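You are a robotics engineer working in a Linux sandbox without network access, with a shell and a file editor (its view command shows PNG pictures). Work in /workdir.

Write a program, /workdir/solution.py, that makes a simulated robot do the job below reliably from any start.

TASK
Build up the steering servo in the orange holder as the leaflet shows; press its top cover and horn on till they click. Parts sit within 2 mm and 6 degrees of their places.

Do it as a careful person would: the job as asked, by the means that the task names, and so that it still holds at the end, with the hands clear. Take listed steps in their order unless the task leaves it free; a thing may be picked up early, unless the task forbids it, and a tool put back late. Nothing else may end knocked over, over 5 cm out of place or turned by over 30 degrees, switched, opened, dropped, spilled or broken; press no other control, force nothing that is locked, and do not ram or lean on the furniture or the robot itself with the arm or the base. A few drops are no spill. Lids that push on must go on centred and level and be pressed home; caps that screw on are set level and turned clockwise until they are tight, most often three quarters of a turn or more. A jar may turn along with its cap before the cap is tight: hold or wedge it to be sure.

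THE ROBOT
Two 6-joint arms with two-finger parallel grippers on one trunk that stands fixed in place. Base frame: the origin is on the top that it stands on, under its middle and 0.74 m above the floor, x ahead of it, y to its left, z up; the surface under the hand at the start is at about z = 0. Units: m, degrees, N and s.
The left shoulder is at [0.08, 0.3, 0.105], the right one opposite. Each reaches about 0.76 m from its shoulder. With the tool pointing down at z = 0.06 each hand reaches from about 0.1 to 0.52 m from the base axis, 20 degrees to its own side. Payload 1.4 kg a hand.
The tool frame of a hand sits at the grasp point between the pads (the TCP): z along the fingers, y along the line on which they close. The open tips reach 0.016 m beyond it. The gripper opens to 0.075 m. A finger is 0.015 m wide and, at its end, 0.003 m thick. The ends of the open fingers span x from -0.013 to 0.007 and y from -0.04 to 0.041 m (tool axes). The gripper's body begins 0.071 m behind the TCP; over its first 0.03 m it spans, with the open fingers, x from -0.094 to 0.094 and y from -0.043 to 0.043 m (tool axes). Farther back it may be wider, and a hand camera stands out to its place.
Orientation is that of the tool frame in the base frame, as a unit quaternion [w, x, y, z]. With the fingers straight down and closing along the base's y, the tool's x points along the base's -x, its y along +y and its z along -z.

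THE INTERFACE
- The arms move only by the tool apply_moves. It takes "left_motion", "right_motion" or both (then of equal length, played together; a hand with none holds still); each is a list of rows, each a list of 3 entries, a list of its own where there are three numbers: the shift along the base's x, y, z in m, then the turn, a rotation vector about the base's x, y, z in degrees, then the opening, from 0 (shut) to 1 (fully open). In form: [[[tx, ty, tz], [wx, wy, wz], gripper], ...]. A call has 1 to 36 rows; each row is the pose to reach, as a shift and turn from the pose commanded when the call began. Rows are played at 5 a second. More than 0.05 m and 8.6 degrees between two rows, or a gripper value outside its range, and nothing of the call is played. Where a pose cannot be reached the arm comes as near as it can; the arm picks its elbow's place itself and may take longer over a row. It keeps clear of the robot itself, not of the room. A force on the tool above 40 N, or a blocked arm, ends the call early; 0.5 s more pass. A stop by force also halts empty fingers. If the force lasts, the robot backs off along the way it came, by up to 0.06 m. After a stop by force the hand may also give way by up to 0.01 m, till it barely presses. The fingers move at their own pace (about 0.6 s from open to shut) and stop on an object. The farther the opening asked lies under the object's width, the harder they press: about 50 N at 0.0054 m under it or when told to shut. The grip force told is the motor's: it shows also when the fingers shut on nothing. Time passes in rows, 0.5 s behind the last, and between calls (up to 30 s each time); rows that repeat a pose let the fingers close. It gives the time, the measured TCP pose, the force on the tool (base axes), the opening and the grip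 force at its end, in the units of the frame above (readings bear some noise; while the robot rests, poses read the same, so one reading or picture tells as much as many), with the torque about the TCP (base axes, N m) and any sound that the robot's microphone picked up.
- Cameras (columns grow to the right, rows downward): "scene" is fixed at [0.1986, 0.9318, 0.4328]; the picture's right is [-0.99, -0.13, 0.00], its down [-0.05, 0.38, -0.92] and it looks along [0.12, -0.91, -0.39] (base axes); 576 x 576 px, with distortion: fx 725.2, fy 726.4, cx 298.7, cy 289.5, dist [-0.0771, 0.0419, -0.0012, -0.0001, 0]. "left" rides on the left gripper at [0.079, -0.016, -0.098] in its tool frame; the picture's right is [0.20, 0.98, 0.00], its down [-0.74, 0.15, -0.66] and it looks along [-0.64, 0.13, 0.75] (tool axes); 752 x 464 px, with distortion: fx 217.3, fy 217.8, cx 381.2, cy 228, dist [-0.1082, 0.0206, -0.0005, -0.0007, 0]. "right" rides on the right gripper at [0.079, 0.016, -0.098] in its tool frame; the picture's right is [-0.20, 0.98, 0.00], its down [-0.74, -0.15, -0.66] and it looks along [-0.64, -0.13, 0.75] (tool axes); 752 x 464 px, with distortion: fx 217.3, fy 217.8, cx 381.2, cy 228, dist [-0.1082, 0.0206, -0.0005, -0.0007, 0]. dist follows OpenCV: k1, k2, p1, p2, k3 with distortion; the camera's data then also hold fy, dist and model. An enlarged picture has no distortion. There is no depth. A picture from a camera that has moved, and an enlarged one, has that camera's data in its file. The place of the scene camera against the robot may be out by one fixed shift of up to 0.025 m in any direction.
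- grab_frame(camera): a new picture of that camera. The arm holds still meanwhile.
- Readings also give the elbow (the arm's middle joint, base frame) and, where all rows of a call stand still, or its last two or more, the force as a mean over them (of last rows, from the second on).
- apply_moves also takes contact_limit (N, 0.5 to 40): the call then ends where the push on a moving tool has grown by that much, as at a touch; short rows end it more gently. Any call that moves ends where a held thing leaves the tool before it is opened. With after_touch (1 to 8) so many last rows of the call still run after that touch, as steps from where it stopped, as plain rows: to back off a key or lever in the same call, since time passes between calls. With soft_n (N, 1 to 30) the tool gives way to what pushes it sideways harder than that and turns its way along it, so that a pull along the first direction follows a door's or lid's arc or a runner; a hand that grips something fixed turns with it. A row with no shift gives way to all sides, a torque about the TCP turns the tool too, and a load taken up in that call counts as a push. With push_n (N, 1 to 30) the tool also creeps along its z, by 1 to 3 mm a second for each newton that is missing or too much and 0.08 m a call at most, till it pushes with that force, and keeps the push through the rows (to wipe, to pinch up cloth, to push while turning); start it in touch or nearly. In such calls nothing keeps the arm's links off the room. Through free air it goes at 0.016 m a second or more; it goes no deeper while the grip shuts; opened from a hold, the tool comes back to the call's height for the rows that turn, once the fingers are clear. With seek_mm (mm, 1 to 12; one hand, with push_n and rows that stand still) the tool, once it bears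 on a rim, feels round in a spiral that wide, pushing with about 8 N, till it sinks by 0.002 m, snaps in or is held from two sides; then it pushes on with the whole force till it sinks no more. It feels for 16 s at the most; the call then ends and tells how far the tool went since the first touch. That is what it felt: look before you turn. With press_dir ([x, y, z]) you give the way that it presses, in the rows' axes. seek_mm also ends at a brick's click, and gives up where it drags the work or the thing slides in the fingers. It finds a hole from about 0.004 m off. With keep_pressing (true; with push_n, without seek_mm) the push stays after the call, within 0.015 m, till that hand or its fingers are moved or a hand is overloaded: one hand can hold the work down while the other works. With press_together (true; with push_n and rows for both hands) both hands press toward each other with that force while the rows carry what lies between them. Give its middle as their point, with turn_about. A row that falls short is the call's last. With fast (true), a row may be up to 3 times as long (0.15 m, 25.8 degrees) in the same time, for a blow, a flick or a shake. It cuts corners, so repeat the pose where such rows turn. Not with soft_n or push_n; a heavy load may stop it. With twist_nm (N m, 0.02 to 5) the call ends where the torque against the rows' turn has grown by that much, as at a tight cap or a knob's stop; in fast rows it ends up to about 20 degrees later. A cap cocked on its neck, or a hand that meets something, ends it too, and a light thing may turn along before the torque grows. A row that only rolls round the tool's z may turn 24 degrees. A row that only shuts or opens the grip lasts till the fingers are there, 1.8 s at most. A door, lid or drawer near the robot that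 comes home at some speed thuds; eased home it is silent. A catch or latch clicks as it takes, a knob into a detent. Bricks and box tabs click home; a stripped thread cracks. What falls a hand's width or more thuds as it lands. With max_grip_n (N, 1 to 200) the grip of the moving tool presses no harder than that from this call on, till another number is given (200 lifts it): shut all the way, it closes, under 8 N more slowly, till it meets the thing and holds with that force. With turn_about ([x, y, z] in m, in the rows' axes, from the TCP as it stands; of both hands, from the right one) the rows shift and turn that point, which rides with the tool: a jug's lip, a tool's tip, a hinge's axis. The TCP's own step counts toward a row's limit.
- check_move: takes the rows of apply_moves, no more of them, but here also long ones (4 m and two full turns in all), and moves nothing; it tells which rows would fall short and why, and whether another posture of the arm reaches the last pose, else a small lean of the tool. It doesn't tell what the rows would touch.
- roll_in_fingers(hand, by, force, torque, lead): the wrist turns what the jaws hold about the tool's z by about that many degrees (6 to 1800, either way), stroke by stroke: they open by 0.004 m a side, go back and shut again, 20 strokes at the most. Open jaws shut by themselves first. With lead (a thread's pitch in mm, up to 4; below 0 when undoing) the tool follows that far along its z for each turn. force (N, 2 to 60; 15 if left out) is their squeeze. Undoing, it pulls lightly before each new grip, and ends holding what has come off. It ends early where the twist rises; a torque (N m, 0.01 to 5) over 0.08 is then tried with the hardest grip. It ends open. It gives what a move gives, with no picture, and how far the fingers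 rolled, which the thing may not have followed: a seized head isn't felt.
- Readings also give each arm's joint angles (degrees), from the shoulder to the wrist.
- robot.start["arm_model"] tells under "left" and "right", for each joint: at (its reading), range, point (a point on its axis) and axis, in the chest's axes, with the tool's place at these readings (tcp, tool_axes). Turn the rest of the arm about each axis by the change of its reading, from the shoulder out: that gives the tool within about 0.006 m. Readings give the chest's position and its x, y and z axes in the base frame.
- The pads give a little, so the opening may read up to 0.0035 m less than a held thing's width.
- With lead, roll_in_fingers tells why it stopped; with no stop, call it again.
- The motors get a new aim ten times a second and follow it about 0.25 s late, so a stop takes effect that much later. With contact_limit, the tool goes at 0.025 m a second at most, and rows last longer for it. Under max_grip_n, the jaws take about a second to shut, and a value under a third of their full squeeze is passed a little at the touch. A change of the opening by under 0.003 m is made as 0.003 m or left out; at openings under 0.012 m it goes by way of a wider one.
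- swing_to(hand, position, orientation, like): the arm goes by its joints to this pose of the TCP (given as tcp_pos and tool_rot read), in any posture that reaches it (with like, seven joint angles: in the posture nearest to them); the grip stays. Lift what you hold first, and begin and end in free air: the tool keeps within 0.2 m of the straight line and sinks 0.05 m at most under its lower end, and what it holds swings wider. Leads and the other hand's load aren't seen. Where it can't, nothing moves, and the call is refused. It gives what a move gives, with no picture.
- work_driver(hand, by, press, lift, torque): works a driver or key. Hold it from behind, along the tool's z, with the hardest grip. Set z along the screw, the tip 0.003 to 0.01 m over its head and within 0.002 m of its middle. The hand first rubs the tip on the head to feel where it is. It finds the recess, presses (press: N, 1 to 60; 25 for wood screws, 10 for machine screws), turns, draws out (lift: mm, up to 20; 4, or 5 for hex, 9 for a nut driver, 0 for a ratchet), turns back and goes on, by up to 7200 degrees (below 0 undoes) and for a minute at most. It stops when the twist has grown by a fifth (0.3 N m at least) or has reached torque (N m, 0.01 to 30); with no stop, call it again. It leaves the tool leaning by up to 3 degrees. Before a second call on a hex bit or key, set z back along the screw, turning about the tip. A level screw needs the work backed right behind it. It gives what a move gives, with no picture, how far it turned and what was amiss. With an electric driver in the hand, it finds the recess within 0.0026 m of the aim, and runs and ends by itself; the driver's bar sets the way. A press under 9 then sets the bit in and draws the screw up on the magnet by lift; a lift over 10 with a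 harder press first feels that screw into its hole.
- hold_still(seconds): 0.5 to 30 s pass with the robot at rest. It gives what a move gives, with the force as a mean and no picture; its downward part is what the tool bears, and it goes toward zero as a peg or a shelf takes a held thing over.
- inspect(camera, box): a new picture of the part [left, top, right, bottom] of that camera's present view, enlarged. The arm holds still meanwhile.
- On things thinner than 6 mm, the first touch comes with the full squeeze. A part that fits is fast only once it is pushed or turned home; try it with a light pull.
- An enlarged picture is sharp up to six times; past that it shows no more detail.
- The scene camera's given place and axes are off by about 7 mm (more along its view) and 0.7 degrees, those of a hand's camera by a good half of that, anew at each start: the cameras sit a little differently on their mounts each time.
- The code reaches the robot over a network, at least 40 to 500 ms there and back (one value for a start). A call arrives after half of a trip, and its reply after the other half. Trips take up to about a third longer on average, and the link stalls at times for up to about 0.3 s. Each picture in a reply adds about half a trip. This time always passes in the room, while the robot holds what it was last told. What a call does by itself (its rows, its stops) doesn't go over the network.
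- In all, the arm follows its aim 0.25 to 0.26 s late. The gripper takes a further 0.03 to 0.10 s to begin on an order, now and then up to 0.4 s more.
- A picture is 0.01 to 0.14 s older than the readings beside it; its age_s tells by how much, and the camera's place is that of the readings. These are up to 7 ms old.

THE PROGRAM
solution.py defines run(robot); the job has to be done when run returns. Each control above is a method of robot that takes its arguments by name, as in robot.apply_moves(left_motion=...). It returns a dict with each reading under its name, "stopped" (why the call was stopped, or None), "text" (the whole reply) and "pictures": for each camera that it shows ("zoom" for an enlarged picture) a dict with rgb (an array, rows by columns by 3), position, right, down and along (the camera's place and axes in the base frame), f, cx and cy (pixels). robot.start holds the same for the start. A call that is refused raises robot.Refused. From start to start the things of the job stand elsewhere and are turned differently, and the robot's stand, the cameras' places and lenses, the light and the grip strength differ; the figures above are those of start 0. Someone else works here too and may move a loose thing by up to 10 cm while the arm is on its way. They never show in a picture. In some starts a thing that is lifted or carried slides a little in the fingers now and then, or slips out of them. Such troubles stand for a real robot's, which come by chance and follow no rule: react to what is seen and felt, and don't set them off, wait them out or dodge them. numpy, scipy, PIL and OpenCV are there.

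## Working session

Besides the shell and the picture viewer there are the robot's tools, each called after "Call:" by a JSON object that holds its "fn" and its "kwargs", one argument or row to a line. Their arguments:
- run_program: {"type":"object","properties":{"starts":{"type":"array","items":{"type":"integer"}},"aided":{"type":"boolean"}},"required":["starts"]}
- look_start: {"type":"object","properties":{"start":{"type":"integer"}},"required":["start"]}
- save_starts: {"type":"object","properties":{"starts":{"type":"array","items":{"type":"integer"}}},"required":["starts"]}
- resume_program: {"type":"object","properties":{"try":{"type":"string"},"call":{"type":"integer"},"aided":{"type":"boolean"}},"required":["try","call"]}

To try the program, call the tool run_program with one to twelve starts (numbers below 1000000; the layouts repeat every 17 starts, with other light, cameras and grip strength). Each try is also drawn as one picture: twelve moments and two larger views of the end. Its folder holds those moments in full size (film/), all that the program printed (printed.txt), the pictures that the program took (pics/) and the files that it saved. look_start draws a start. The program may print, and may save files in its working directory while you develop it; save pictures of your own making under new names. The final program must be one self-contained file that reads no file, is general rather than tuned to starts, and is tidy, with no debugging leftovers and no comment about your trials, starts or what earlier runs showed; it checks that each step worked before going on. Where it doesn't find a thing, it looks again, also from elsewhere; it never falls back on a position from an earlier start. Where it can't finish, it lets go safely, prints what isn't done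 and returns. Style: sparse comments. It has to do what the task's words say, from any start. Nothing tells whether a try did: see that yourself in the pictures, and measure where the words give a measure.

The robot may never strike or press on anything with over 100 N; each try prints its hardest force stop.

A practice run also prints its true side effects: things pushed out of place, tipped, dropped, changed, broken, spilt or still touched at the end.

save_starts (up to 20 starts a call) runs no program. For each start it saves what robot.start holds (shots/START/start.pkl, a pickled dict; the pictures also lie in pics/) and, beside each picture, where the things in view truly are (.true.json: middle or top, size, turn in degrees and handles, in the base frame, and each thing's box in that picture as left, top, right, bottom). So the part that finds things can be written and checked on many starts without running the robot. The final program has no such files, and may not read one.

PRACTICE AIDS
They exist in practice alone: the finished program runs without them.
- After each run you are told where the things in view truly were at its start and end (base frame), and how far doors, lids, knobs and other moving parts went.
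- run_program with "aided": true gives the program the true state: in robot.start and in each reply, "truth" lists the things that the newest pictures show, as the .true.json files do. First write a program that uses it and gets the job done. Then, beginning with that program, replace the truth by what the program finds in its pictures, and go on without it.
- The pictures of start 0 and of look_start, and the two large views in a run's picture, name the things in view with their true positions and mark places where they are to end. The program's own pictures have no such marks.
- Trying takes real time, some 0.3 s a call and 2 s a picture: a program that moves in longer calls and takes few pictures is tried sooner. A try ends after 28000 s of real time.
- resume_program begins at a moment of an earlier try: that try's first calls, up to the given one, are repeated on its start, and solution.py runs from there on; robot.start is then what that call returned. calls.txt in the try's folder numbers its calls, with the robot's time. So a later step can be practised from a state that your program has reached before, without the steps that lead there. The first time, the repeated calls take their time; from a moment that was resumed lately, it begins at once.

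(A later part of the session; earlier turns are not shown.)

Call:
{"fn": "run_program", "kwargs": {
  "starts": [3,4,6,9,12,13,14,15,16,17,18,19]
}}

```text
start 3: the program ran to its end; ended at 658 s after 481 calls; force stops 0; side effects: none; picture: runs/021_start3/film.png
truly, at the start (base frame, m): servo case middle [0.303, -0.019, 0.03], turned 35.0 degrees; servo gear middle [0.424, 0.221, 0.024], turned -130.0 degrees; servo gear middle [0.49, 0.301, 0.025], turned -130.0 degrees; servo gear middle [0.531, 0.268, 0.025], turned -130.0 degrees; output gear middle [0.457, 0.261, 0.034], turned -130.0 degrees; ball bearing middle [0.497, 0.228, 0.023], turned -130.0 degrees; dust seal middle [0.464, 0.188, 0.022], turned -130.0 degrees; servo top cover middle [0.18, 0.179, 0.015], turned 107.0 degrees; servo horn middle [0.185, -0.043, 0.006], turned -156.0 degrees; peg block middle [0.477, 0.245, 0.013], turned -130.0 degrees; notebook middle [0.191, -0.438, 0.007], turned -143.0 degrees; leaflet middle [0.521, -0.047, 0.133], turned -140.0 degrees
truly, at the end (base frame, m): servo case middle [0.318, 0.099, 0.036], turned -135.0 degrees; servo gear middle [0.318, 0.099, 0.048], turned -73.0 degrees; servo gear middle [0.307, 0.087, 0.053], turned 116.0 degrees; servo gear middle [0.319, 0.099, 0.058], turned -81.0 degrees; output gear middle [0.306, 0.087, 0.071], turned 101.0 degrees; ball bearing middle [0.306, 0.087, 0.067], turned 119.0 degrees; servo top cover middle [0.318, 0.099, 0.059], turned -136.0 degrees; servo horn middle [0.306, 0.087, 0.082], turned -45.0 degrees; notebook middle [0.191, -0.438, 0.007], turned -143.0 degrees; peg block middle [0.477, 0.245, 0.013], turned -130.0 degrees; leaflet middle [0.521, -0.047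, 0.133], turned -140.0 degrees
The servo is built.

start 4: the program ran to its end; ended at 475 s after 570 calls; force stops 0; side effects: none; picture: runs/021_start4/film.png
truly, at the start (base frame, m): servo case middle [0.207, 0.192, 0.03], turned 15.0 degrees; servo gear middle [0.458, 0.299, 0.024], turned -144.0 degrees; servo gear middle [0.542, 0.36, 0.025], turned -144.0 degrees; servo gear middle [0.573, 0.318, 0.025], turned -144.0 degrees; output gear middle [0.5, 0.33, 0.034], turned -144.0 degrees; ball bearing middle [0.531, 0.288, 0.023], turned -144.0 degrees; dust seal middle [0.489, 0.257, 0.022], turned -144.0 degrees; servo top cover middle [0.172, -0.079, 0.015], turned 51.0 degrees; servo horn middle [0.298, 0.036, 0.006], turned 21.0 degrees; peg block middle [0.515, 0.309, 0.013], turned -144.0 degrees; notebook middle [0.226, -0.403, 0.007], turned -143.0 degrees; leaflet middle [0.543, 0.045, 0.133], turned -126.0 degrees
truly, at the end (base frame, m): servo case middle [0.354, 0.135, 0.036], turned -135.0 degrees; servo gear middle [0.354, 0.136, 0.048], turned -114.0 degrees; servo gear middle [0.342, 0.124, 0.053], turned -106.0 degrees; servo gear middle [0.572, 0.321, 0.027], turned -158.0 degrees; output gear middle [0.5, 0.33, 0.034], turned -144.0 degrees; ball bearing middle [0.531, 0.288, 0.023], turned -144.0 degrees; dust seal middle [0.489, 0.257, 0.022], turned -144.0 degrees; servo top cover middle [0.172, -0.079, 0.015], turned 51.0 degrees; servo horn middle [0.298, 0.036, 0.006], turned 21.0 degrees; notebook middle [0.226, -0.403, 0.007], turned -143.0 degrees; peg block middle [0.515, 0.309, 0.013], turned -144.0 degrees; leaflet middle [0.543, 0.045, 0.133], turned -126.0 degrees
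the black gear slipped out of the fingers
cannot find the black gear
cannot find the black gear
cannot find the black gear
cannot find the black gear
cannot find the black gear
cannot find the black gear
cannot find the black gear
Not done: black gear, output gear, ball bearing, top cover, dust seal, horn

start 6: the program ran to its end; ended at 408 s after 394 calls; force stops 0; side effects: none; picture: runs/021_start6/film.png
truly, at the start (base frame, m): servo case middle [0.129, -0.008, 0.03], turned -47.0 degrees; servo gear middle [0.523, 0.288, 0.024], turned -99.0 degrees; servo gear middle [0.539, 0.391, 0.025], turned -99.0 degrees; servo gear middle [0.591, 0.383, 0.025], turned -99.0 degrees; output gear middle [0.531, 0.34, 0.034], turned -99.0 degrees; ball bearing middle [0.583, 0.332, 0.023], turned -99.0 degrees; dust seal middle [0.575, 0.28, 0.022], turned -99.0 degrees; servo top cover middle [0.418, 0.073, 0.015], turned 28.0 degrees; servo horn middle [0.273, -0.001, 0.006], turned 103.0 degrees; notebook middle [0.262, -0.368, 0.007], turned -143.0 degrees; leaflet middle [0.501, -0.047, 0.133], turned -134.0 degrees
truly, at the end (base frame, m): servo case middle [0.39, 0.17, 0.036], turned -135.0 degrees; servo gear middle [0.39, 0.17, 0.048], turned 144.0 degrees; servo gear middle [0.379, 0.158, 0.053], turned -47.0 degrees; servo gear middle [0.39, 0.17, 0.058], turned -62.0 degrees; output gear middle [0.378, 0.158, 0.071], turned -59.0 degrees; ball bearing middle [0.195, -0.004, 0.003], turned -152.0 degrees; dust seal middle [0.575, 0.28, 0.022], turned -99.0 degrees; servo top cover middle [0.418, 0.073, 0.015], turned 28.0 degrees; servo horn middle [0.273, -0.001, 0.006], turned 103.0 degrees; notebook middle [0.262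, -0.368, 0.007], turned -143.0 degrees; peg block middle [0.557, 0.336, 0.013], turned -99.0 degrees; leaflet middle [0.501, -0.047, 0.133], turned -134.0 degrees
cannot make out the ball bearing in the fingers
cannot make out the ball bearing in the fingers
cannot make out the ball bearing in the fingers
cannot make out the ball bearing in the fingers
cannot make out the ball bearing in the fingers
cannot make out the ball bearing in the fingers
cannot make out the ball bearing in the fingers
cannot make out the ball bearing in the fingers
Not done: ball bearing, top cover, dust seal, horn

start 9: the program ran to its end; ended at 437 s after 406 calls; force stops 0; side effects: none; picture: runs/021_start9/film.png
truly, at the start (base frame, m): servo case middle [0.201, 0.176, 0.03], turned -179.0 degrees; servo gear middle [0.502, 0.33, 0.024], turned -154.0 degrees; servo gear middle [0.596, 0.375, 0.025], turned -154.0 degrees; servo gear middle [0.618, 0.328, 0.025], turned -154.0 degrees; output gear middle [0.549, 0.352, 0.034], turned -154.0 degrees; ball bearing middle [0.571, 0.305, 0.023], turned -154.0 degrees; dust seal middle [0.525, 0.283, 0.022], turned -154.0 degrees; servo top cover middle [0.254, -0.1, 0.015], turned 72.0 degrees; servo horn middle [0.35, 0.073, 0.006], turned 66.0 degrees; notebook middle [0.262, -0.368, 0.007], turned -143.0 degrees; leaflet middle [0.635, 0.088, 0.133], turned -132.0 degrees
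truly, at the end (base frame, m): servo case middle [0.389, 0.17, 0.036], turned -135.0 degrees; servo gear middle [0.39, 0.17, 0.048], turned -119.0 degrees; servo gear middle [0.39, 0.17, 0.058], turned -112.0 degrees; output gear middle [0.378, 0.159, 0.071], turned -113.0 degrees; servo top cover middle [0.389, 0.17, 0.059], turned -136.0 degrees; servo horn middle [0.378, 0.159, 0.082], turned 44.0 degrees; notebook middle [0.262, -0.368, 0.007], turned -143.0 degrees; peg block middle [0.56, 0.329, 0.013], turned -154.0 degrees
The servo is built.

start 12: the program ran to its end; ended at 489 s after 399 calls; force stops 0; side effects: none; picture: runs/021_start12/film.png
truly, at the start (base frame, m): servo case middle [0.17, 0.169, 0.03], turned 114.0 degrees; servo gear middle [0.416, 0.184, 0.024], turned -109.0 degrees; servo gear middle [0.45, 0.282, 0.025], turned -109.0 degrees; servo gear middle [0.5, 0.265, 0.025], turned -109.0 degrees; output gear middle [0.433, 0.233, 0.034], turned -109.0 degrees; ball bearing middle [0.483, 0.216, 0.023], turned -109.0 degrees; dust seal middle [0.466, 0.167, 0.022], turned -109.0 degrees; servo top cover middle [0.209, -0.01, 0.015], turned -173.0 degrees; servo horn middle [0.395, 0.058, 0.006], turned -177.0 degrees; peg block middle [0.458, 0.224, 0.013], turned -109.0 degrees; notebook middle [0.191, -0.438, 0.007], turned -143.0 degrees; leaflet middle [0.501, -0.1, 0.133], turned -132.0 degrees
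truly, at the end (base frame, m): servo case middle [0.319, 0.099, 0.036], turned -135.0 degrees; servo gear middle [0.319, 0.1, 0.048], turned -151.0 degrees; servo gear middle [0.308, 0.088, 0.053], turned 11.0 degrees; servo gear middle [0.319, 0.1, 0.058], turned 134.0 degrees; output gear middle [0.307, 0.088, 0.071], turned 49.0 degrees; ball bearing middle [0.307, 0.088, 0.067], turned 127.0 degrees; servo top cover middle [0.319, 0.099, 0.059], turned -135.0 degrees; servo horn middle [0.307, 0.088, 0.082], turned 134.0 degrees; notebook middle [0.191, -0.438, 0.007], turned -143.0 degrees; peg block middle [0.458, 0.224, 0.013], turned -109.0 degrees; leaflet middle [0.501, -0.1, 0.133], turned -132.0 degrees
The servo is built.

start 13: the program ran to its end; ended at 381 s after 261 calls; force stops 0; side effects: none; picture: runs/021_start13/film.png
truly, at the start (base frame, m): servo case middle [0.176, 0.18, 0.03], turned -169.0 degrees; servo gear middle [0.488, 0.318, 0.024], turned -125.0 degrees; servo gear middle [0.547, 0.404, 0.025], turned -125.0 degrees; servo gear middle [0.59, 0.374, 0.025], turned -125.0 degrees; output gear middle [0.517, 0.361, 0.034], turned -125.0 degrees; ball bearing middle [0.56, 0.331, 0.023], turned -125.0 degrees; dust seal middle [0.53, 0.289, 0.022], turned -125.0 degrees; servo top cover middle [0.509, 0.156, 0.015], turned 63.0 degrees; servo horn middle [0.199, -0.004, 0.006], turned -51.0 degrees; notebook middle [0.262, -0.368, 0.007], turned -143.0 degrees; leaflet middle [0.555, -0.034, 0.133], turned -141.0 degrees
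truly, at the end (base frame, m): servo case middle [0.389, 0.17, 0.036], turned -135.0 degrees; servo gear middle [0.39, 0.171, 0.048], turned -81.0 degrees; servo gear middle [0.378, 0.159, 0.053], turned -91.0 degrees; servo gear middle [0.39, 0.17, 0.058], turned -87.0 degrees; output gear middle [0.378, 0.159, 0.071], turned 110.0 degrees; ball bearing middle [0.378, 0.159, 0.067], turned -83.0 degrees; dust seal middle [0.53, 0.289, 0.022], turned -125.0 degrees; servo top cover middle [0.509, 0.156, 0.015], turned 63.0 degrees; servo horn middle [0.199, -0.004, 0.006], turned -51.0 degrees; notebook middle [0.262, -0.368, 0.007], turned -143.0 degrees; peg block middle [0.539, 0.346, 0.013], turned -125.0 degrees
the top cover is out of reach
the top cover is out of reach
the top cover is out of reach
the top cover is out of reach
the top cover is out of reach
the top cover is out of reach
the top cover is out of reach
the top cover is out of reach
Not done: top cover, dust seal, horn

start 14: the program ran to its end; ended at 589 s after 420 calls; force stops 0; side effects: none; picture: runs/021_start14/film.png
truly, at the start (base frame, m): servo case middle [0.16, 0.072, 0.03], turned -50.0 degrees; servo gear middle [0.288, 0.232, 0.024], turned -109.0 degrees; servo gear middle [0.322, 0.331, 0.025], turned -109.0 degrees; servo gear middle [0.372, 0.314, 0.025], turned -109.0 degrees; output gear middle [0.305, 0.281, 0.034], turned -109.0 degrees; ball bearing middle [0.355, 0.264, 0.023], turned -109.0 degrees; dust seal middle [0.338, 0.215, 0.022], turned -109.0 degrees; servo top cover middle [0.115, -0.106, 0.015], turned -124.0 degrees; servo horn middle [0.084, -0.009, 0.006], turned 39.0 degrees; peg block middle [0.33, 0.273, 0.013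], turned -109.0 degrees; leaflet middle [0.527, -0.02, 0.133], turned -149.0 degrees; notebook middle [0.191, -0.438, 0.007], turned -143.0 degrees
truly, at the end (base frame, m): servo case middle [0.318, 0.098, 0.036], turned -135.0 degrees; servo gear middle [0.319, 0.099, 0.048], turned -38.0 degrees; servo gear middle [0.307, 0.087, 0.053], turned -132.0 degrees; servo gear middle [0.319, 0.099, 0.058], turned -145.0 degrees; output gear middle [0.307, 0.087, 0.071], turned -95.0 degrees; ball bearing middle [0.307, 0.087, 0.067], turned -137.0 degrees; dust seal middle [0.306, 0.087, 0.075], turned -40.0 degrees; servo top cover middle [0.318, 0.098, 0.059], turned -135.0 degrees; servo horn middle [0.307, 0.087, 0.082], turned -91.0 degrees; notebook middle [0.191, -0.438, 0.007], turned -143.0 degrees; peg block middle [0.33, 0.273, 0.013], turned -109.0 degrees
The servo is built.

start 15: the program ran to its end; ended at 518 s after 344 calls; force stops 0; side effects: none; picture: runs/021_start15/film.png
truly, at the start (base frame, m): servo case middle [0.219, 0.034, 0.03], turned -107.0 degrees; servo gear middle [0.408, 0.227, 0.024], turned -101.0 degrees; servo gear middle [0.427, 0.329, 0.025], turned -101.0 degrees; servo gear middle [0.478, 0.32, 0.025], turned -101.0 degrees; output gear middle [0.418, 0.278, 0.034], turned -101.0 degrees; ball bearing middle [0.469, 0.269, 0.023], turned -101.0 degrees; dust seal middle [0.459, 0.218, 0.022], turned -101.0 degrees; servo top cover middle [0.171, 0.088, 0.015], turned 34.0 degrees; servo horn middle [0.177, -0.143, 0.006], turned 24.0 degrees; peg block middle [0.443, 0.273, 0.013], turned -101.0 degrees; notebook middle [0.191, -0.438, 0.007], turned -143.0 degrees; leaflet middle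 [0.495, -0.102, 0.133], turned -133.0 degrees
truly, at the end (base frame, m): servo case middle [0.318, 0.099, 0.036], turned -135.0 degrees; servo gear middle [0.319, 0.099, 0.048], turned -146.0 degrees; servo gear middle [0.307, 0.088, 0.053], turned 31.0 degrees; servo gear middle [0.319, 0.099, 0.058], turned 121.0 degrees; output gear middle [0.307, 0.088, 0.071], turned 38.0 degrees; ball bearing middle [0.307, 0.088, 0.067], turned 128.0 degrees; dust seal middle [0.306, 0.088, 0.075], turned 129.0 degrees; servo top cover middle [0.318, 0.099, 0.059], turned -135.0 degrees; servo horn middle [0.307, 0.088, 0.082], turned 0.0 degrees; notebook middle [0.191, -0.438, 0.007], turned -143.0 degrees; peg block middle [0.443, 0.273, 0.013], turned -101.0 degrees; leaflet middle [0.495, -0.102, 0.133], turned -133.0 degrees
The servo is built.

start 16: the program ran to its end; ended at 705 s after 635 calls; force stops 0; side effects: none; picture: runs/021_start16/film.png
truly, at the start (base frame, m): servo case middle [0.203, 0.141, 0.03], turned 75.0 degrees; servo gear middle [0.331, 0.178, 0.024], turned -127.0 degrees; servo gear middle [0.394, 0.261, 0.025], turned -127.0 degrees; servo gear middle [0.435, 0.229, 0.025], turned -127.0 degrees; output gear middle [0.362, 0.219, 0.034], turned -127.0 degrees; ball bearing middle [0.404, 0.188, 0.023], turned -127.0 degrees; dust seal middle [0.372, 0.147, 0.022], turned -127.0 degrees; servo top cover middle [0.153, -0.072, 0.015], turned -144.0 degrees; servo horn middle [0.274, -0.25, 0.006], turned 157.0 degrees; peg block middle [0.383, 0.204, 0.013], turned -127.0 degrees; leaflet middle [0.472, -0.025, 0.133], turned -143.0 degrees; notebook middle [0.12, -0.509, 0.007], turned -143.0 degrees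; parts bin middle [0.792, 0.148, 0.063], turned -131.0 degrees
truly, at the end (base frame, m): servo case middle [0.203, 0.119, 0.03], turned -119.0 degrees; output gear middle [0.195, 0.104, 0.065], turned 128.0 degrees; ball bearing middle [0.196, 0.105, 0.061], turned 46.0 degrees; dust seal middle [0.372, 0.147, 0.022], turned -127.0 degrees; servo top cover middle [0.203, 0.119, 0.053], turned -119.0 degrees; servo horn middle [0.274, -0.25, 0.006], turned 157.0 degrees; notebook middle [0.12, -0.509, 0.007], turned -143.0 degrees; peg block middle [0.383, 0.204, 0.013], turned -127.0 degrees; leaflet middle [0.467, -0.021, 0.133], turned -144.0 degrees
the top cover does not click
the top cover does not click
the top cover does not click
the top cover does not click
the top cover does not click
the top cover does not click
the top cover does not click
the left arm did not get through
Not done: top cover, dust seal, horn

start 17: the program ran to its end; ended at 433 s after 378 calls; force stops 0; side effects: none; picture: runs/021_start17/film.png
truly, at the start (base frame, m): servo case middle [0.268, -0.006, 0.03], turned 123.0 degrees; servo gear middle [0.356, 0.273, 0.024], turned -123.0 degrees; servo gear middle [0.413, 0.36, 0.025], turned -123.0 degrees; servo gear middle [0.457, 0.331, 0.025], turned -123.0 degrees; output gear middle [0.385, 0.317, 0.034], turned -123.0 degrees; ball bearing middle [0.428, 0.288, 0.023], turned -123.0 degrees; dust seal middle [0.399, 0.245, 0.022], turned -123.0 degrees; servo top cover middle [0.221, -0.107, 0.015], turned 56.0 degrees; servo horn middle [0.324, 0.209, 0.006], turned -69.0 degrees; peg block middle [0.406, 0.302, 0.013], turned -123.0 degrees; notebook middle [0.191, -0.438, 0.007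], turned -143.0 degrees; leaflet middle [0.562, 0.001, 0.133], turned -126.0 degrees
truly, at the end (base frame, m): servo case middle [0.319, 0.099, 0.036], turned -135.0 degrees; servo gear middle [0.32, 0.1, 0.048], turned 125.0 degrees; servo gear middle [0.308, 0.088, 0.053], turned 2.0 degrees; servo gear middle [0.32, 0.1, 0.058], turned 97.0 degrees; output gear middle [0.307, 0.087, 0.071], turned 84.0 degrees; ball bearing middle [0.308, 0.087, 0.067], turned 14.0 degrees; dust seal middle [0.307, 0.088, 0.075], turned 68.0 degrees; servo top cover middle [0.319, 0.099, 0.059], turned -136.0 degrees; servo horn middle [0.307, 0.087, 0.082], turned 180.0 degrees; notebook middle [0.191, -0.438, 0.007], turned -143.0 degrees; peg block middle [0.406, 0.302, 0.013], turned -123.0 degrees
The servo is built.

start 18: the program ran to its end; ended at 628 s after 992 calls; force stops 0; side effects: none; picture: runs/021_start18/film.png
truly, at the start (base frame, m): servo case middle [0.358, 0.303, 0.03], turned 70.0 degrees; servo gear middle [0.451, 0.209, 0.024], turned -109.0 degrees; servo gear middle [0.485, 0.307, 0.025], turned -109.0 degrees; servo gear middle [0.534, 0.29, 0.025], turned -109.0 degrees; output gear middle [0.468, 0.258, 0.034], turned -109.0 degrees; ball bearing middle [0.517, 0.241, 0.023], turned -109.0 degrees; dust seal middle [0.5, 0.192, 0.022], turned -109.0 degrees; servo top cover middle [0.178, 0.117, 0.015], turned -44.0 degrees; servo horn middle [0.464, 0.093, 0.006], turned -31.0 degrees; peg block middle [0.492, 0.25, 0.013], turned -109.0 degrees; notebook middle [0.191, -0.438, 0.007], turned -143.0 degrees; leaflet middle [0.496, -0.098, 0.133], turned -132.0 degrees
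truly, at the end (base frame, m): servo case middle [0.318, 0.098, 0.036], turned -135.0 degrees; servo gear middle [0.319, 0.099, 0.048], turned -53.0 degrees; servo gear middle [0.307, 0.087, 0.053], turned 82.0 degrees; servo gear middle [0.319, 0.099, 0.058], turned 118.0 degrees; output gear middle [0.417, 0.214, 0.007], turned -40.0 degrees; ball bearing middle [0.517, 0.241, 0.023], turned -109.0 degrees; dust seal middle [0.5, 0.192, 0.022], turned -109.0 degrees; servo top cover middle [0.178, 0.117, 0.015], turned -44.0 degrees; servo horn middle [0.464, 0.093, 0.006], turned -31.0 degrees; notebook middle [0.191, -0.438, 0.007], turned -143.0 degrees; peg block middle [0.492, 0.25, 0.013], turned -109.0 degrees; leaflet middle [0.496, -0.098, 0.133], turned -132.0 degrees
the output gear slipped out of the fingers
cannot find the output gear
cannot find the output gear
cannot find the output gear
cannot find the output gear
cannot find the output gear
cannot find the output gear
cannot find the output gear
Not done: output gear, ball bearing, top cover, dust seal, horn

start 19: the program ran to its end; ended at 422 s after 375 calls; force stops 0; side effects: none; picture: runs/021_start19/film.png
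truly, at the start (base frame, m): servo case middle [0.416, -0.355, 0.03], turned -92.0 degrees; servo gear middle [0.13, -0.004, 0.024], turned -125.0 degrees; servo gear middle [0.19, 0.081, 0.025], turned -125.0 degrees; servo gear middle [0.233, 0.051, 0.025], turned -125.0 degrees; output gear middle [0.16, 0.039, 0.034], turned -125.0 degrees; ball bearing middle [0.202, 0.008, 0.023], turned -125.0 degrees; dust seal middle [0.172, -0.034, 0.022], turned -125.0 degrees; servo top cover middle [0.26, -0.313, 0.015], turned 149.0 degrees; servo horn middle [0.331, -0.232, 0.006], turned -75.0 degrees; parts bin middle [0.605, 0.315, 0.063], turned -86.0 degrees; leaflet middle [0.579, -0.127, 0.133], turned -81.0 degrees; peg block middle [0.181, 0.024, 0.013], turned -125.0 degrees; thumb nut middle [0.32, 0.665, 0.006], turned -90.0 degrees; notebook middle [0.595, -0.625, 0.007], turned -98.0 degrees; thumb nut middle [0.27, 0.665, 0.006], turned -90.0 degrees; white body shell middle [0.605, 0.671, 0.043], turned 90.0 degrees
truly, at the end (base frame, m): servo case middle [0.305, -0.155, 0.036], turned -90.0 degrees; output gear middle [0.305, -0.172, 0.071], turned 89.0 degrees; dust seal middle [0.305, -0.172, 0.075], turned 34.0 degrees; servo top cover middle [0.305, -0.155, 0.059], turned -90.0 degrees; servo horn middle [0.305, -0.172, 0.082], turned 90.0 degrees; thumb nut middle [0.27, 0.665, 0.006], turned -90.0 degrees; peg block middle [0.181, 0.024, 0.013], turned -125.0 degrees; finned controller middle [0.205, 0.695, 0.011], turned -90.0 degrees; motor heat sink middle [0.12, 0.695, 0.025], turned -90.0 degrees; parts bin middle [0.605, 0.315, 0.063], turned -86.0 degrees; leaflet middle [0.579, -0.127, 0.133], turned -81.0 degrees
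The servo is built.
```

```bash
cd /workdir && wc -l src/*.py && cat src/a_geo.py src/b_vis.py
```

```text
  109 src/a_geo.py
  208 src/b_vis.py
  237 src/c_arm.py
  182 src/d_parts.py
  249 src/e_bench.py
  295 src/f_job.py
 1280 total
"""Builds the steering servo in the orange holder. Lengths are in mm, angles in degrees."""
import itertools

import cv2
import numpy as np
from numpy.linalg import inv, norm
from scipy.ndimage import gaussian_filter1d
from scipy.spatial import ConvexHull
from scipy.spatial.transform import Rotation


class Trouble(Exception):
    """A step did not work; it may be tried again."""


# ---------------------------------------------------------------- geometry

def frame(R=None, p=(0, 0, 0)):
    T = np.eye(4)
    if R is not None:
        T[:3, :3] = R
    T[:3, 3] = p
    return T


def rot(v):
    return cv2.Rodrigues(np.radians(np.asarray(v, float)))[0]


def rotvec(R):
    return Rotation.from_matrix(R).as_rotvec(degrees=True)


def flat(x, y, z=0, yaw=0):
    return frame(rot([0, 0, yaw]), (x, y, z))


def nudge(T, d):
    return T @ frame(rot(d[3:]), d[:3])


def twist(T):
    return np.r_[T[:3, 3], rotvec(T[:3, :3])]


def shifted(T, d):
    return frame(None, d) @ T


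def raised(T, h):
    return shifted(T, (0, 0, h))


def carry(T, P):
    return np.asarray(P, float) @ T[:3, :3].T + T[:3, 3]


def heading(T):
    return np.degrees(np.arctan2(T[1, 0] - T[0, 1], T[0, 0] + T[1, 1]))


def tilt(T):
    return np.degrees(np.arccos(np.clip(T[2, 2], -1, 1)))


def level(T, z):
    return flat(T[0, 3], T[1, 3], z, heading(T))


def wrap(a, period=360):
    return (a + period / 2) % period - period / 2


def ring(r, z, x=0, y=0, n=48):
    a = np.arange(n) * 2 * np.pi / n
    return np.c_[x + r * np.cos(a), y + r * np.sin(a), np.full(n, float(z))]


def drum(r, z0, z1, x=0, y=0):
    return np.r_[ring(r, z0, x, y), ring(r, z1, x, y)]


def teeth(n, r, z):
    a = (np.arange(n)[:, None] + [-0.02, 0.15, 0.43, 0.6]).ravel() * 2 * np.pi / n
    radii = np.tile([r - 0.6, r + 0.58, r + 0.58, r - 0.6], n)
    return np.c_[radii * np.cos(a), radii * np.sin(a), np.full(4 * n, float(z))]


def grid(xs, ys, zs):
    return np.array(list(itertools.product(xs, ys, zs)), float)


def rect(a, b, z, r=0.01, x=0):
    t = np.radians(np.linspace(0, 90, 5))
    return np.concatenate([
        np.c_[x + sx * (a - r) + r * np.cos(t + k * np.pi / 2), sy * (b - r) + r * np.sin(t + k * np.pi / 2), [z] * 5]
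        for k, (sx, sy) in enumerate(((1, 1), (-1, 1), (-1, -1), (1, -1)))])


def box(a, b, z0, z1, r=0.01, top=0.0, bottom=0.0, x=0):
    """A box with half sides a and b, rounded at its upright, top and bottom edges."""
    layers = []
    for z, bevel, inward in ((z0, bottom, 1), (z1, top, -1)):
        for u in np.radians([0, 22, 45, 68, 90] if bevel else [0]):
            inset = bevel * (1 - np.cos(u))
            layers.append(rect(a - inset, b - inset, z + inward * bevel * (1 - np.sin(u)), max(r - inset, 0.01), x))
    return np.concatenate(layers)


# ---------------------------------------------------------------- fitting outlines to pictures

class Shot:
    """A picture, split into brightness, red-green and green-blue."""

    def __init__(self, pic):
        self.rgb = pic['rgb']
        self.h, self.w = self.rgb.shape[:2]
        self.f = np.array([pic['f'], pic.get('fy', pic['f'])])
        self.c = np.array([pic['cx'], pic['cy']])
        self.dist = pic.get('dist')
        self.told = frame(np.array([pic['right'], pic['down'], pic['along']]).T, np.array(pic['position']) * 1e3)
        r, g, b = cv2.split(cv2.GaussianBlur(self.rgb.astype(np.float32), (0, 0), 0.7))
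        s = r + g + b + 30
        self.ch = np.dstack([np.log(s), (r - g) / s, (g - b) / s])
        self.hidden = []

    def project(self, T, P):
        C = carry(T, P)
        x = C[..., :2] / np.maximum(C[..., 2:], 1.0)
        if self.dist is not None:
            k1, k2, p1, p2, _ = self.dist
            r2 = np.minimum((x * x).sum(-1, keepdims=True), 6)
            x = x * (1 + k1 * r2 + k2 * r2 * r2) + 2 * x[..., :1] * x[..., 1:] * [p1, p2] + (r2 + 2 * x * x) * [p2, p1]
        return x * self.f + self.c

    def ground(self, camera, uv, z):
        """Where the rays through these pixels meet the level z."""
        x = (np.reshape(uv, (-1, 2)) - self.c) / self.f
        if self.dist is not None:
            seen = x.copy()
            for _ in range(12):
                r2 = np.minimum((x * x).sum(-1, keepdims=True), 6)
                x = seen / (1 + self.dist[0] * r2 + self.dist[1] * r2 * r2)
        d = np.c_[x, np.ones(len(x))] @ camera[:3, :3].T
        return camera[:3, 3] + d * (z - camera[2, 3]) / np.minimum(d[:, 2:], -1e-3)

    def hull(self, T, P):
        uv = self.project(T, P)
        i = cv2.convexHull(np.clip(uv, -2e4, 2e4).astype(np.float32), returnPoints=False).ravel()
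        return i, uv[i]

    def shows(self, uv, hidden=None, margin=3):
        ok = (uv > 4).all(1) & (uv < [self.w - 5, self.h - 5]).all(1)
        for poly in self.hidden if hidden is None else hidden:
            e = np.roll(poly, -1, 0) - poly
            n = np.c_[e[:, 1], -e[:, 0]] / (norm(e, axis=1)[:, None] + 1e-9)
            ok &= (uv @ n.T - (n * poly).sum(1)).max(1) > margin
        return ok

    def colours(self):
        """Maps of the plain colours, judged against the green mat; 0.5 where the view is blocked."""
        rgb = cv2.GaussianBlur(self.rgb.astype(np.float32), (0, 0), 0.8) + 1
        r, g, b = cv2.split(rgb)
        green = (g > 1.12 * r) & (g > b) & (g > 25)
        mat = np.median(rgb[green] if green.mean() > 0.02 else rgb.reshape(-1, 3), 0)
        h, s, v = cv2.split(cv2.cvtColor(rgb * np.float32([0.77, 1, 0.84] / mat), cv2.COLOR_RGB2HSV))
        mat = (h > 95) & (h < 175) & (s > 0.1) & (s < 0.42)
        maps = dict(mat=mat, other=~mat, pale=~mat & (s < 0.22) & (v > 1.3), grey=~mat & (s < 0.3) & (v > 0.6),
                    dark=~mat & (v < 0.7) & (s < 0.45), red=((h < 14) | (h > 340)) & (s > 0.45),
                    orange=(h > 14) & (h < 34) & (s > 0.55), brass=(h > 34) & (h < 60) & (s > 0.5),
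                    green=(h > 110) & (h < 165) & (s > 0.42), blue=(h > 195) & (h < 245) & (s > 0.45))
        blocked = np.ones((self.h, self.w), np.uint8)
        blocked[1:-1, 1:-1] = 0
        for poly in self.hidden:
            cv2.fillConvexPoly(blocked, np.int32(np.clip(poly, -2e4, 2e4)), 1)
        return {name: np.where(blocked, 0.5, m).astype(np.float32) for name, m in maps.items()}


def sample(image, uv):
    g = np.float32(uv).reshape(len(uv), -1, 2)
    v = cv2.remap(image, g[..., 0], g[..., 1], cv2.INTER_LINEAR, borderMode=cv2.BORDER_REPLICATE)
    return v.reshape(uv.shape[:-1] + image.shape[2:])


class Piece:
    """A convex solid or mark, or a toothed loop. It hides the pieces after it in a model.

    cue weighs the picture's channels so that their sum is higher inside the outline than outside.
    The sides of a glossy box lose their colour when they are seen nearly edge on.
    """

    def __init__(self, P, cue=None, name='', either=False, hides=True, loop=False, glossy=False, weight=1.0, above=-1e3):
        self.P, self.cue, self.name, self.above = np.asarray(P, float), cue, name, above
        self.either, self.hides, self.loop, self.glossy, self.weight = either, hides, loop, glossy, weight


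def outline(shot, T, model, step=5):
    """Points and outward normals along the visible outlines of a model."""
    hidden, edges = list(shot.hidden), []
    for piece in model:
        i, cover = shot.hull(T, piece.P)
        if len(i) < 3:
            continue
        if piece.cue is not None:
            P = piece.P if piece.loop else piece.P[i]
            poly = shot.project(T, P)
            e = np.roll(poly, -1, 0) - poly
            length = norm(e, axis=1)
            run = np.r_[0, np.cumsum(length)]
            if piece.loop:
                s = run[:-1] + length / 2
            else:
                n = int(np.clip(run[-1] / step, 12, 500))
                s = (np.arange(n) + 0.5) * run[-1] / n
            j = np.searchsorted(run, s) - 1
            t = ((s - run[j]) / length[j])[:, None]
            X = P[j] * (1 - t) + np.roll(P, -1, 0)[j] * t
            uv, N = shot.project(T, X), np.c_[e[j, 1], -e[j, 0]] / length[j, None]
            ok = shot.shows(uv, hidden) & (X[:, 2] > piece.above)
            if piece.glossy:
                eye = inv(T)[:3, 3] - X
                slant = eye * np.sign(X) / norm(eye, axis=1)[:, None]
                ok &= ~((np.abs(X) > piece.P.max(0) - 1.2) & (slant > 0.005) & (slant < 0.2))[:, :2].any(1)
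            if ok.any():
                edges.append(dict(piece=piece, X=X[ok], uv=uv[ok], N=N[ok]))
        if piece.hides:
            hidden.append(cover)
    return edges


def seek_edges(shot, T, model, reach):
    edges = outline(shot, T, model)
    across, off = np.arange(-reach - 3, reach + 4), np.arange(-reach, reach + 1)
    for edge in edges:
        piece, N = edge['piece'], edge['N']
        along = np.arange(-1, 2) if piece.loop else np.arange(-2, 3)
        grid = (edge['uv'][:, None, None] + (N[:, ::-1] * [-1, 1])[:, None, None] * along[:, None, None]
                + N[:, None, None] * across[:, None])
        profile = sample(shot.ch, grid).mean(1) @ np.float32(piece.cue)
        d = -gaussian_filter1d(profile, 1.0, axis=1, order=1)[:, 2:-2]
        d = np.abs(d) if piece.either else d
        mid = d[:, 1:-1]
        peak = (mid >= d[:, :-2]) & (mid > d[:, 2:]) & (mid > 0)
        score = np.sqrt(mid * peak) * np.exp(-0.5 * (off / (0.8 * reach)) ** 2)
        j, rows = score.argmax(1), np.arange(len(d))
        a, b, c = d[rows, j], d[rows, j + 1], d[rows, j + 2]
        edge['off'] = off[j] + np.clip(0.5 * (a - c) / np.minimum(a - 2 * b + c, -1e-9), -0.5, 0.5)
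        edge['w'] = np.clip((b - 0.008) / 0.03, 0, 1) * peak[rows, j] * piece.weight
    return edges


class Fit:
    """The pose T of a model before the camera, pulled onto the picture's edges."""

    def __init__(self, shot, T, model, sigma, reaches=(12, 8, 5, 3, 2), prior=None):
        prior = T if prior is None else prior
        stiff = np.array(sigma, float) ** -2
        self.shot, self.T, self.quality, self.count, self.share = shot, T, 0.0, 0, {}
        for reach in reaches:
            edges = seek_edges(shot, T, model, reach)
            if not edges:
                return
            X, N, uv, off, strength = (np.concatenate([e[k] for e in edges]) for k in ('X', 'N', 'uv', 'off', 'w'))
            J = np.array([((shot.project(nudge(T, d), X) - uv) * N).sum(1) for d in np.eye(6) * 0.01]).T / 0.01
            drift, x = twist(inv(prior) @ T), np.zeros(6)
            for c in np.geomspace(reach, max(reach / 4, 0.7), 6):
                w = strength / (1 + ((off - J @ x) / c) ** 2) ** 2 / (2 * c) ** 2
                H = J.T @ (J * w[:, None]) + np.diag(stiff)
                x = np.linalg.solve(H, J.T @ (w * off) - drift * stiff)
            T = nudge(T, x)
        good = (np.abs(off - J @ x) < 1.2) & (strength > 0.1)
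        names = np.array([e['piece'].name for e in edges for _ in e['X']])
        weights = [e['piece'].weight for e in edges for _ in e['X']]
        self.T, self.cov, self.quality, self.count = T, inv(H), np.average(good, weights=weights), good.sum()
        self.share = {name: good[names == name].mean() for name in set(names.tolist())}


def slide(shot, poses, model, reach, steps=14):
    """Ranks the poses, each shifted across the picture by up to reach pixels to where it fits best."""
    k = max(1.0, reach / steps)
    blurred = cv2.GaussianBlur(shot.ch, (0, 0), 0.7 * k)
    gx, gy = (cv2.Sobel(blurred, cv2.CV_32F, *a) * k / 8 for a in ((1, 0), (0, 1)))
    s = np.arange(-reach, reach + 0.1, k)
    shifts = np.stack(np.meshgrid(s, s), -1).reshape(-1, 2)
    slopes = {p.cue: np.dstack([gx @ np.float32(p.cue), gy @ np.float32(p.cue)]) for p in model if p.cue}
    ranked = []
    for T in poses:
        total, n = np.zeros(len(shifts)), 15.0
        for edge in outline(shot, T, model, 4 * k):
            piece, N = edge['piece'], np.float32(edge['N'])
            g = sample(slopes[piece.cue], np.float32(edge['uv'])[:, None] + np.float32(shifts))
            d = -g[..., 0] * N[:, :1] - g[..., 1] * N[:, 1:]
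            d = (np.abs(d) if piece.either else d) - 0.5 * np.abs(g[..., 0] * N[:, 1:] - g[..., 1] * N[:, :1])
            total += np.tanh(np.maximum(d, 0) / 0.05).sum(0) * piece.weight
            n += len(N) * piece.weight
        j = total.argmax()
        depth = carry(T, model[-1].P.mean(0))[2]
        ranked.append((total[j] / n, shifted(T, np.r_[shifts[j] / shot.f * depth, 0])))
    return [T for _, T in sorted(ranked, key=lambda r: -r[0])]


def match(shot, poses, model, reach, turns=(0,), slant=1.0):
    """The best fit of a model within reach of one of the poses, turned by one of these angles and tipped by about slant."""
    if reach >= 10 and model[-1].loop:
        toothless = Piece(model[-1].P * [0.97, 0.97, 1], model[-1].cue, either=True)
        poses, reach = [match(shot, poses, model[:-1] + [toothless], reach, (0,), slant).T], 3
    middle = carry(poses[0], model[-1].P.mean(0))
    depths = (0, -0.04, 0.04, -0.08, 0.08)[:1 if reach < 10 else 3 if slant < 2 else 5]
    tries = [shifted(T, middle * d) @ flat(0, 0, 0, a) for T in poses for a in turns for d in depths]
    pixels = reach * shot.f[0] / middle[2]
    first = int(np.clip(pixels / 7, 3, 12))
    sigma = (reach, reach, reach, slant, slant, 6)
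    fits = [Fit(shot, T, model, sigma, sorted({first, (first + 3) // 2, 3}, reverse=True) + [2, 2])
            for T in slide(shot, tries, model, pixels)[:4 if len(poses) == 1 else 8]]
    return max(fits, key=lambda f: f.count * f.quality)
```

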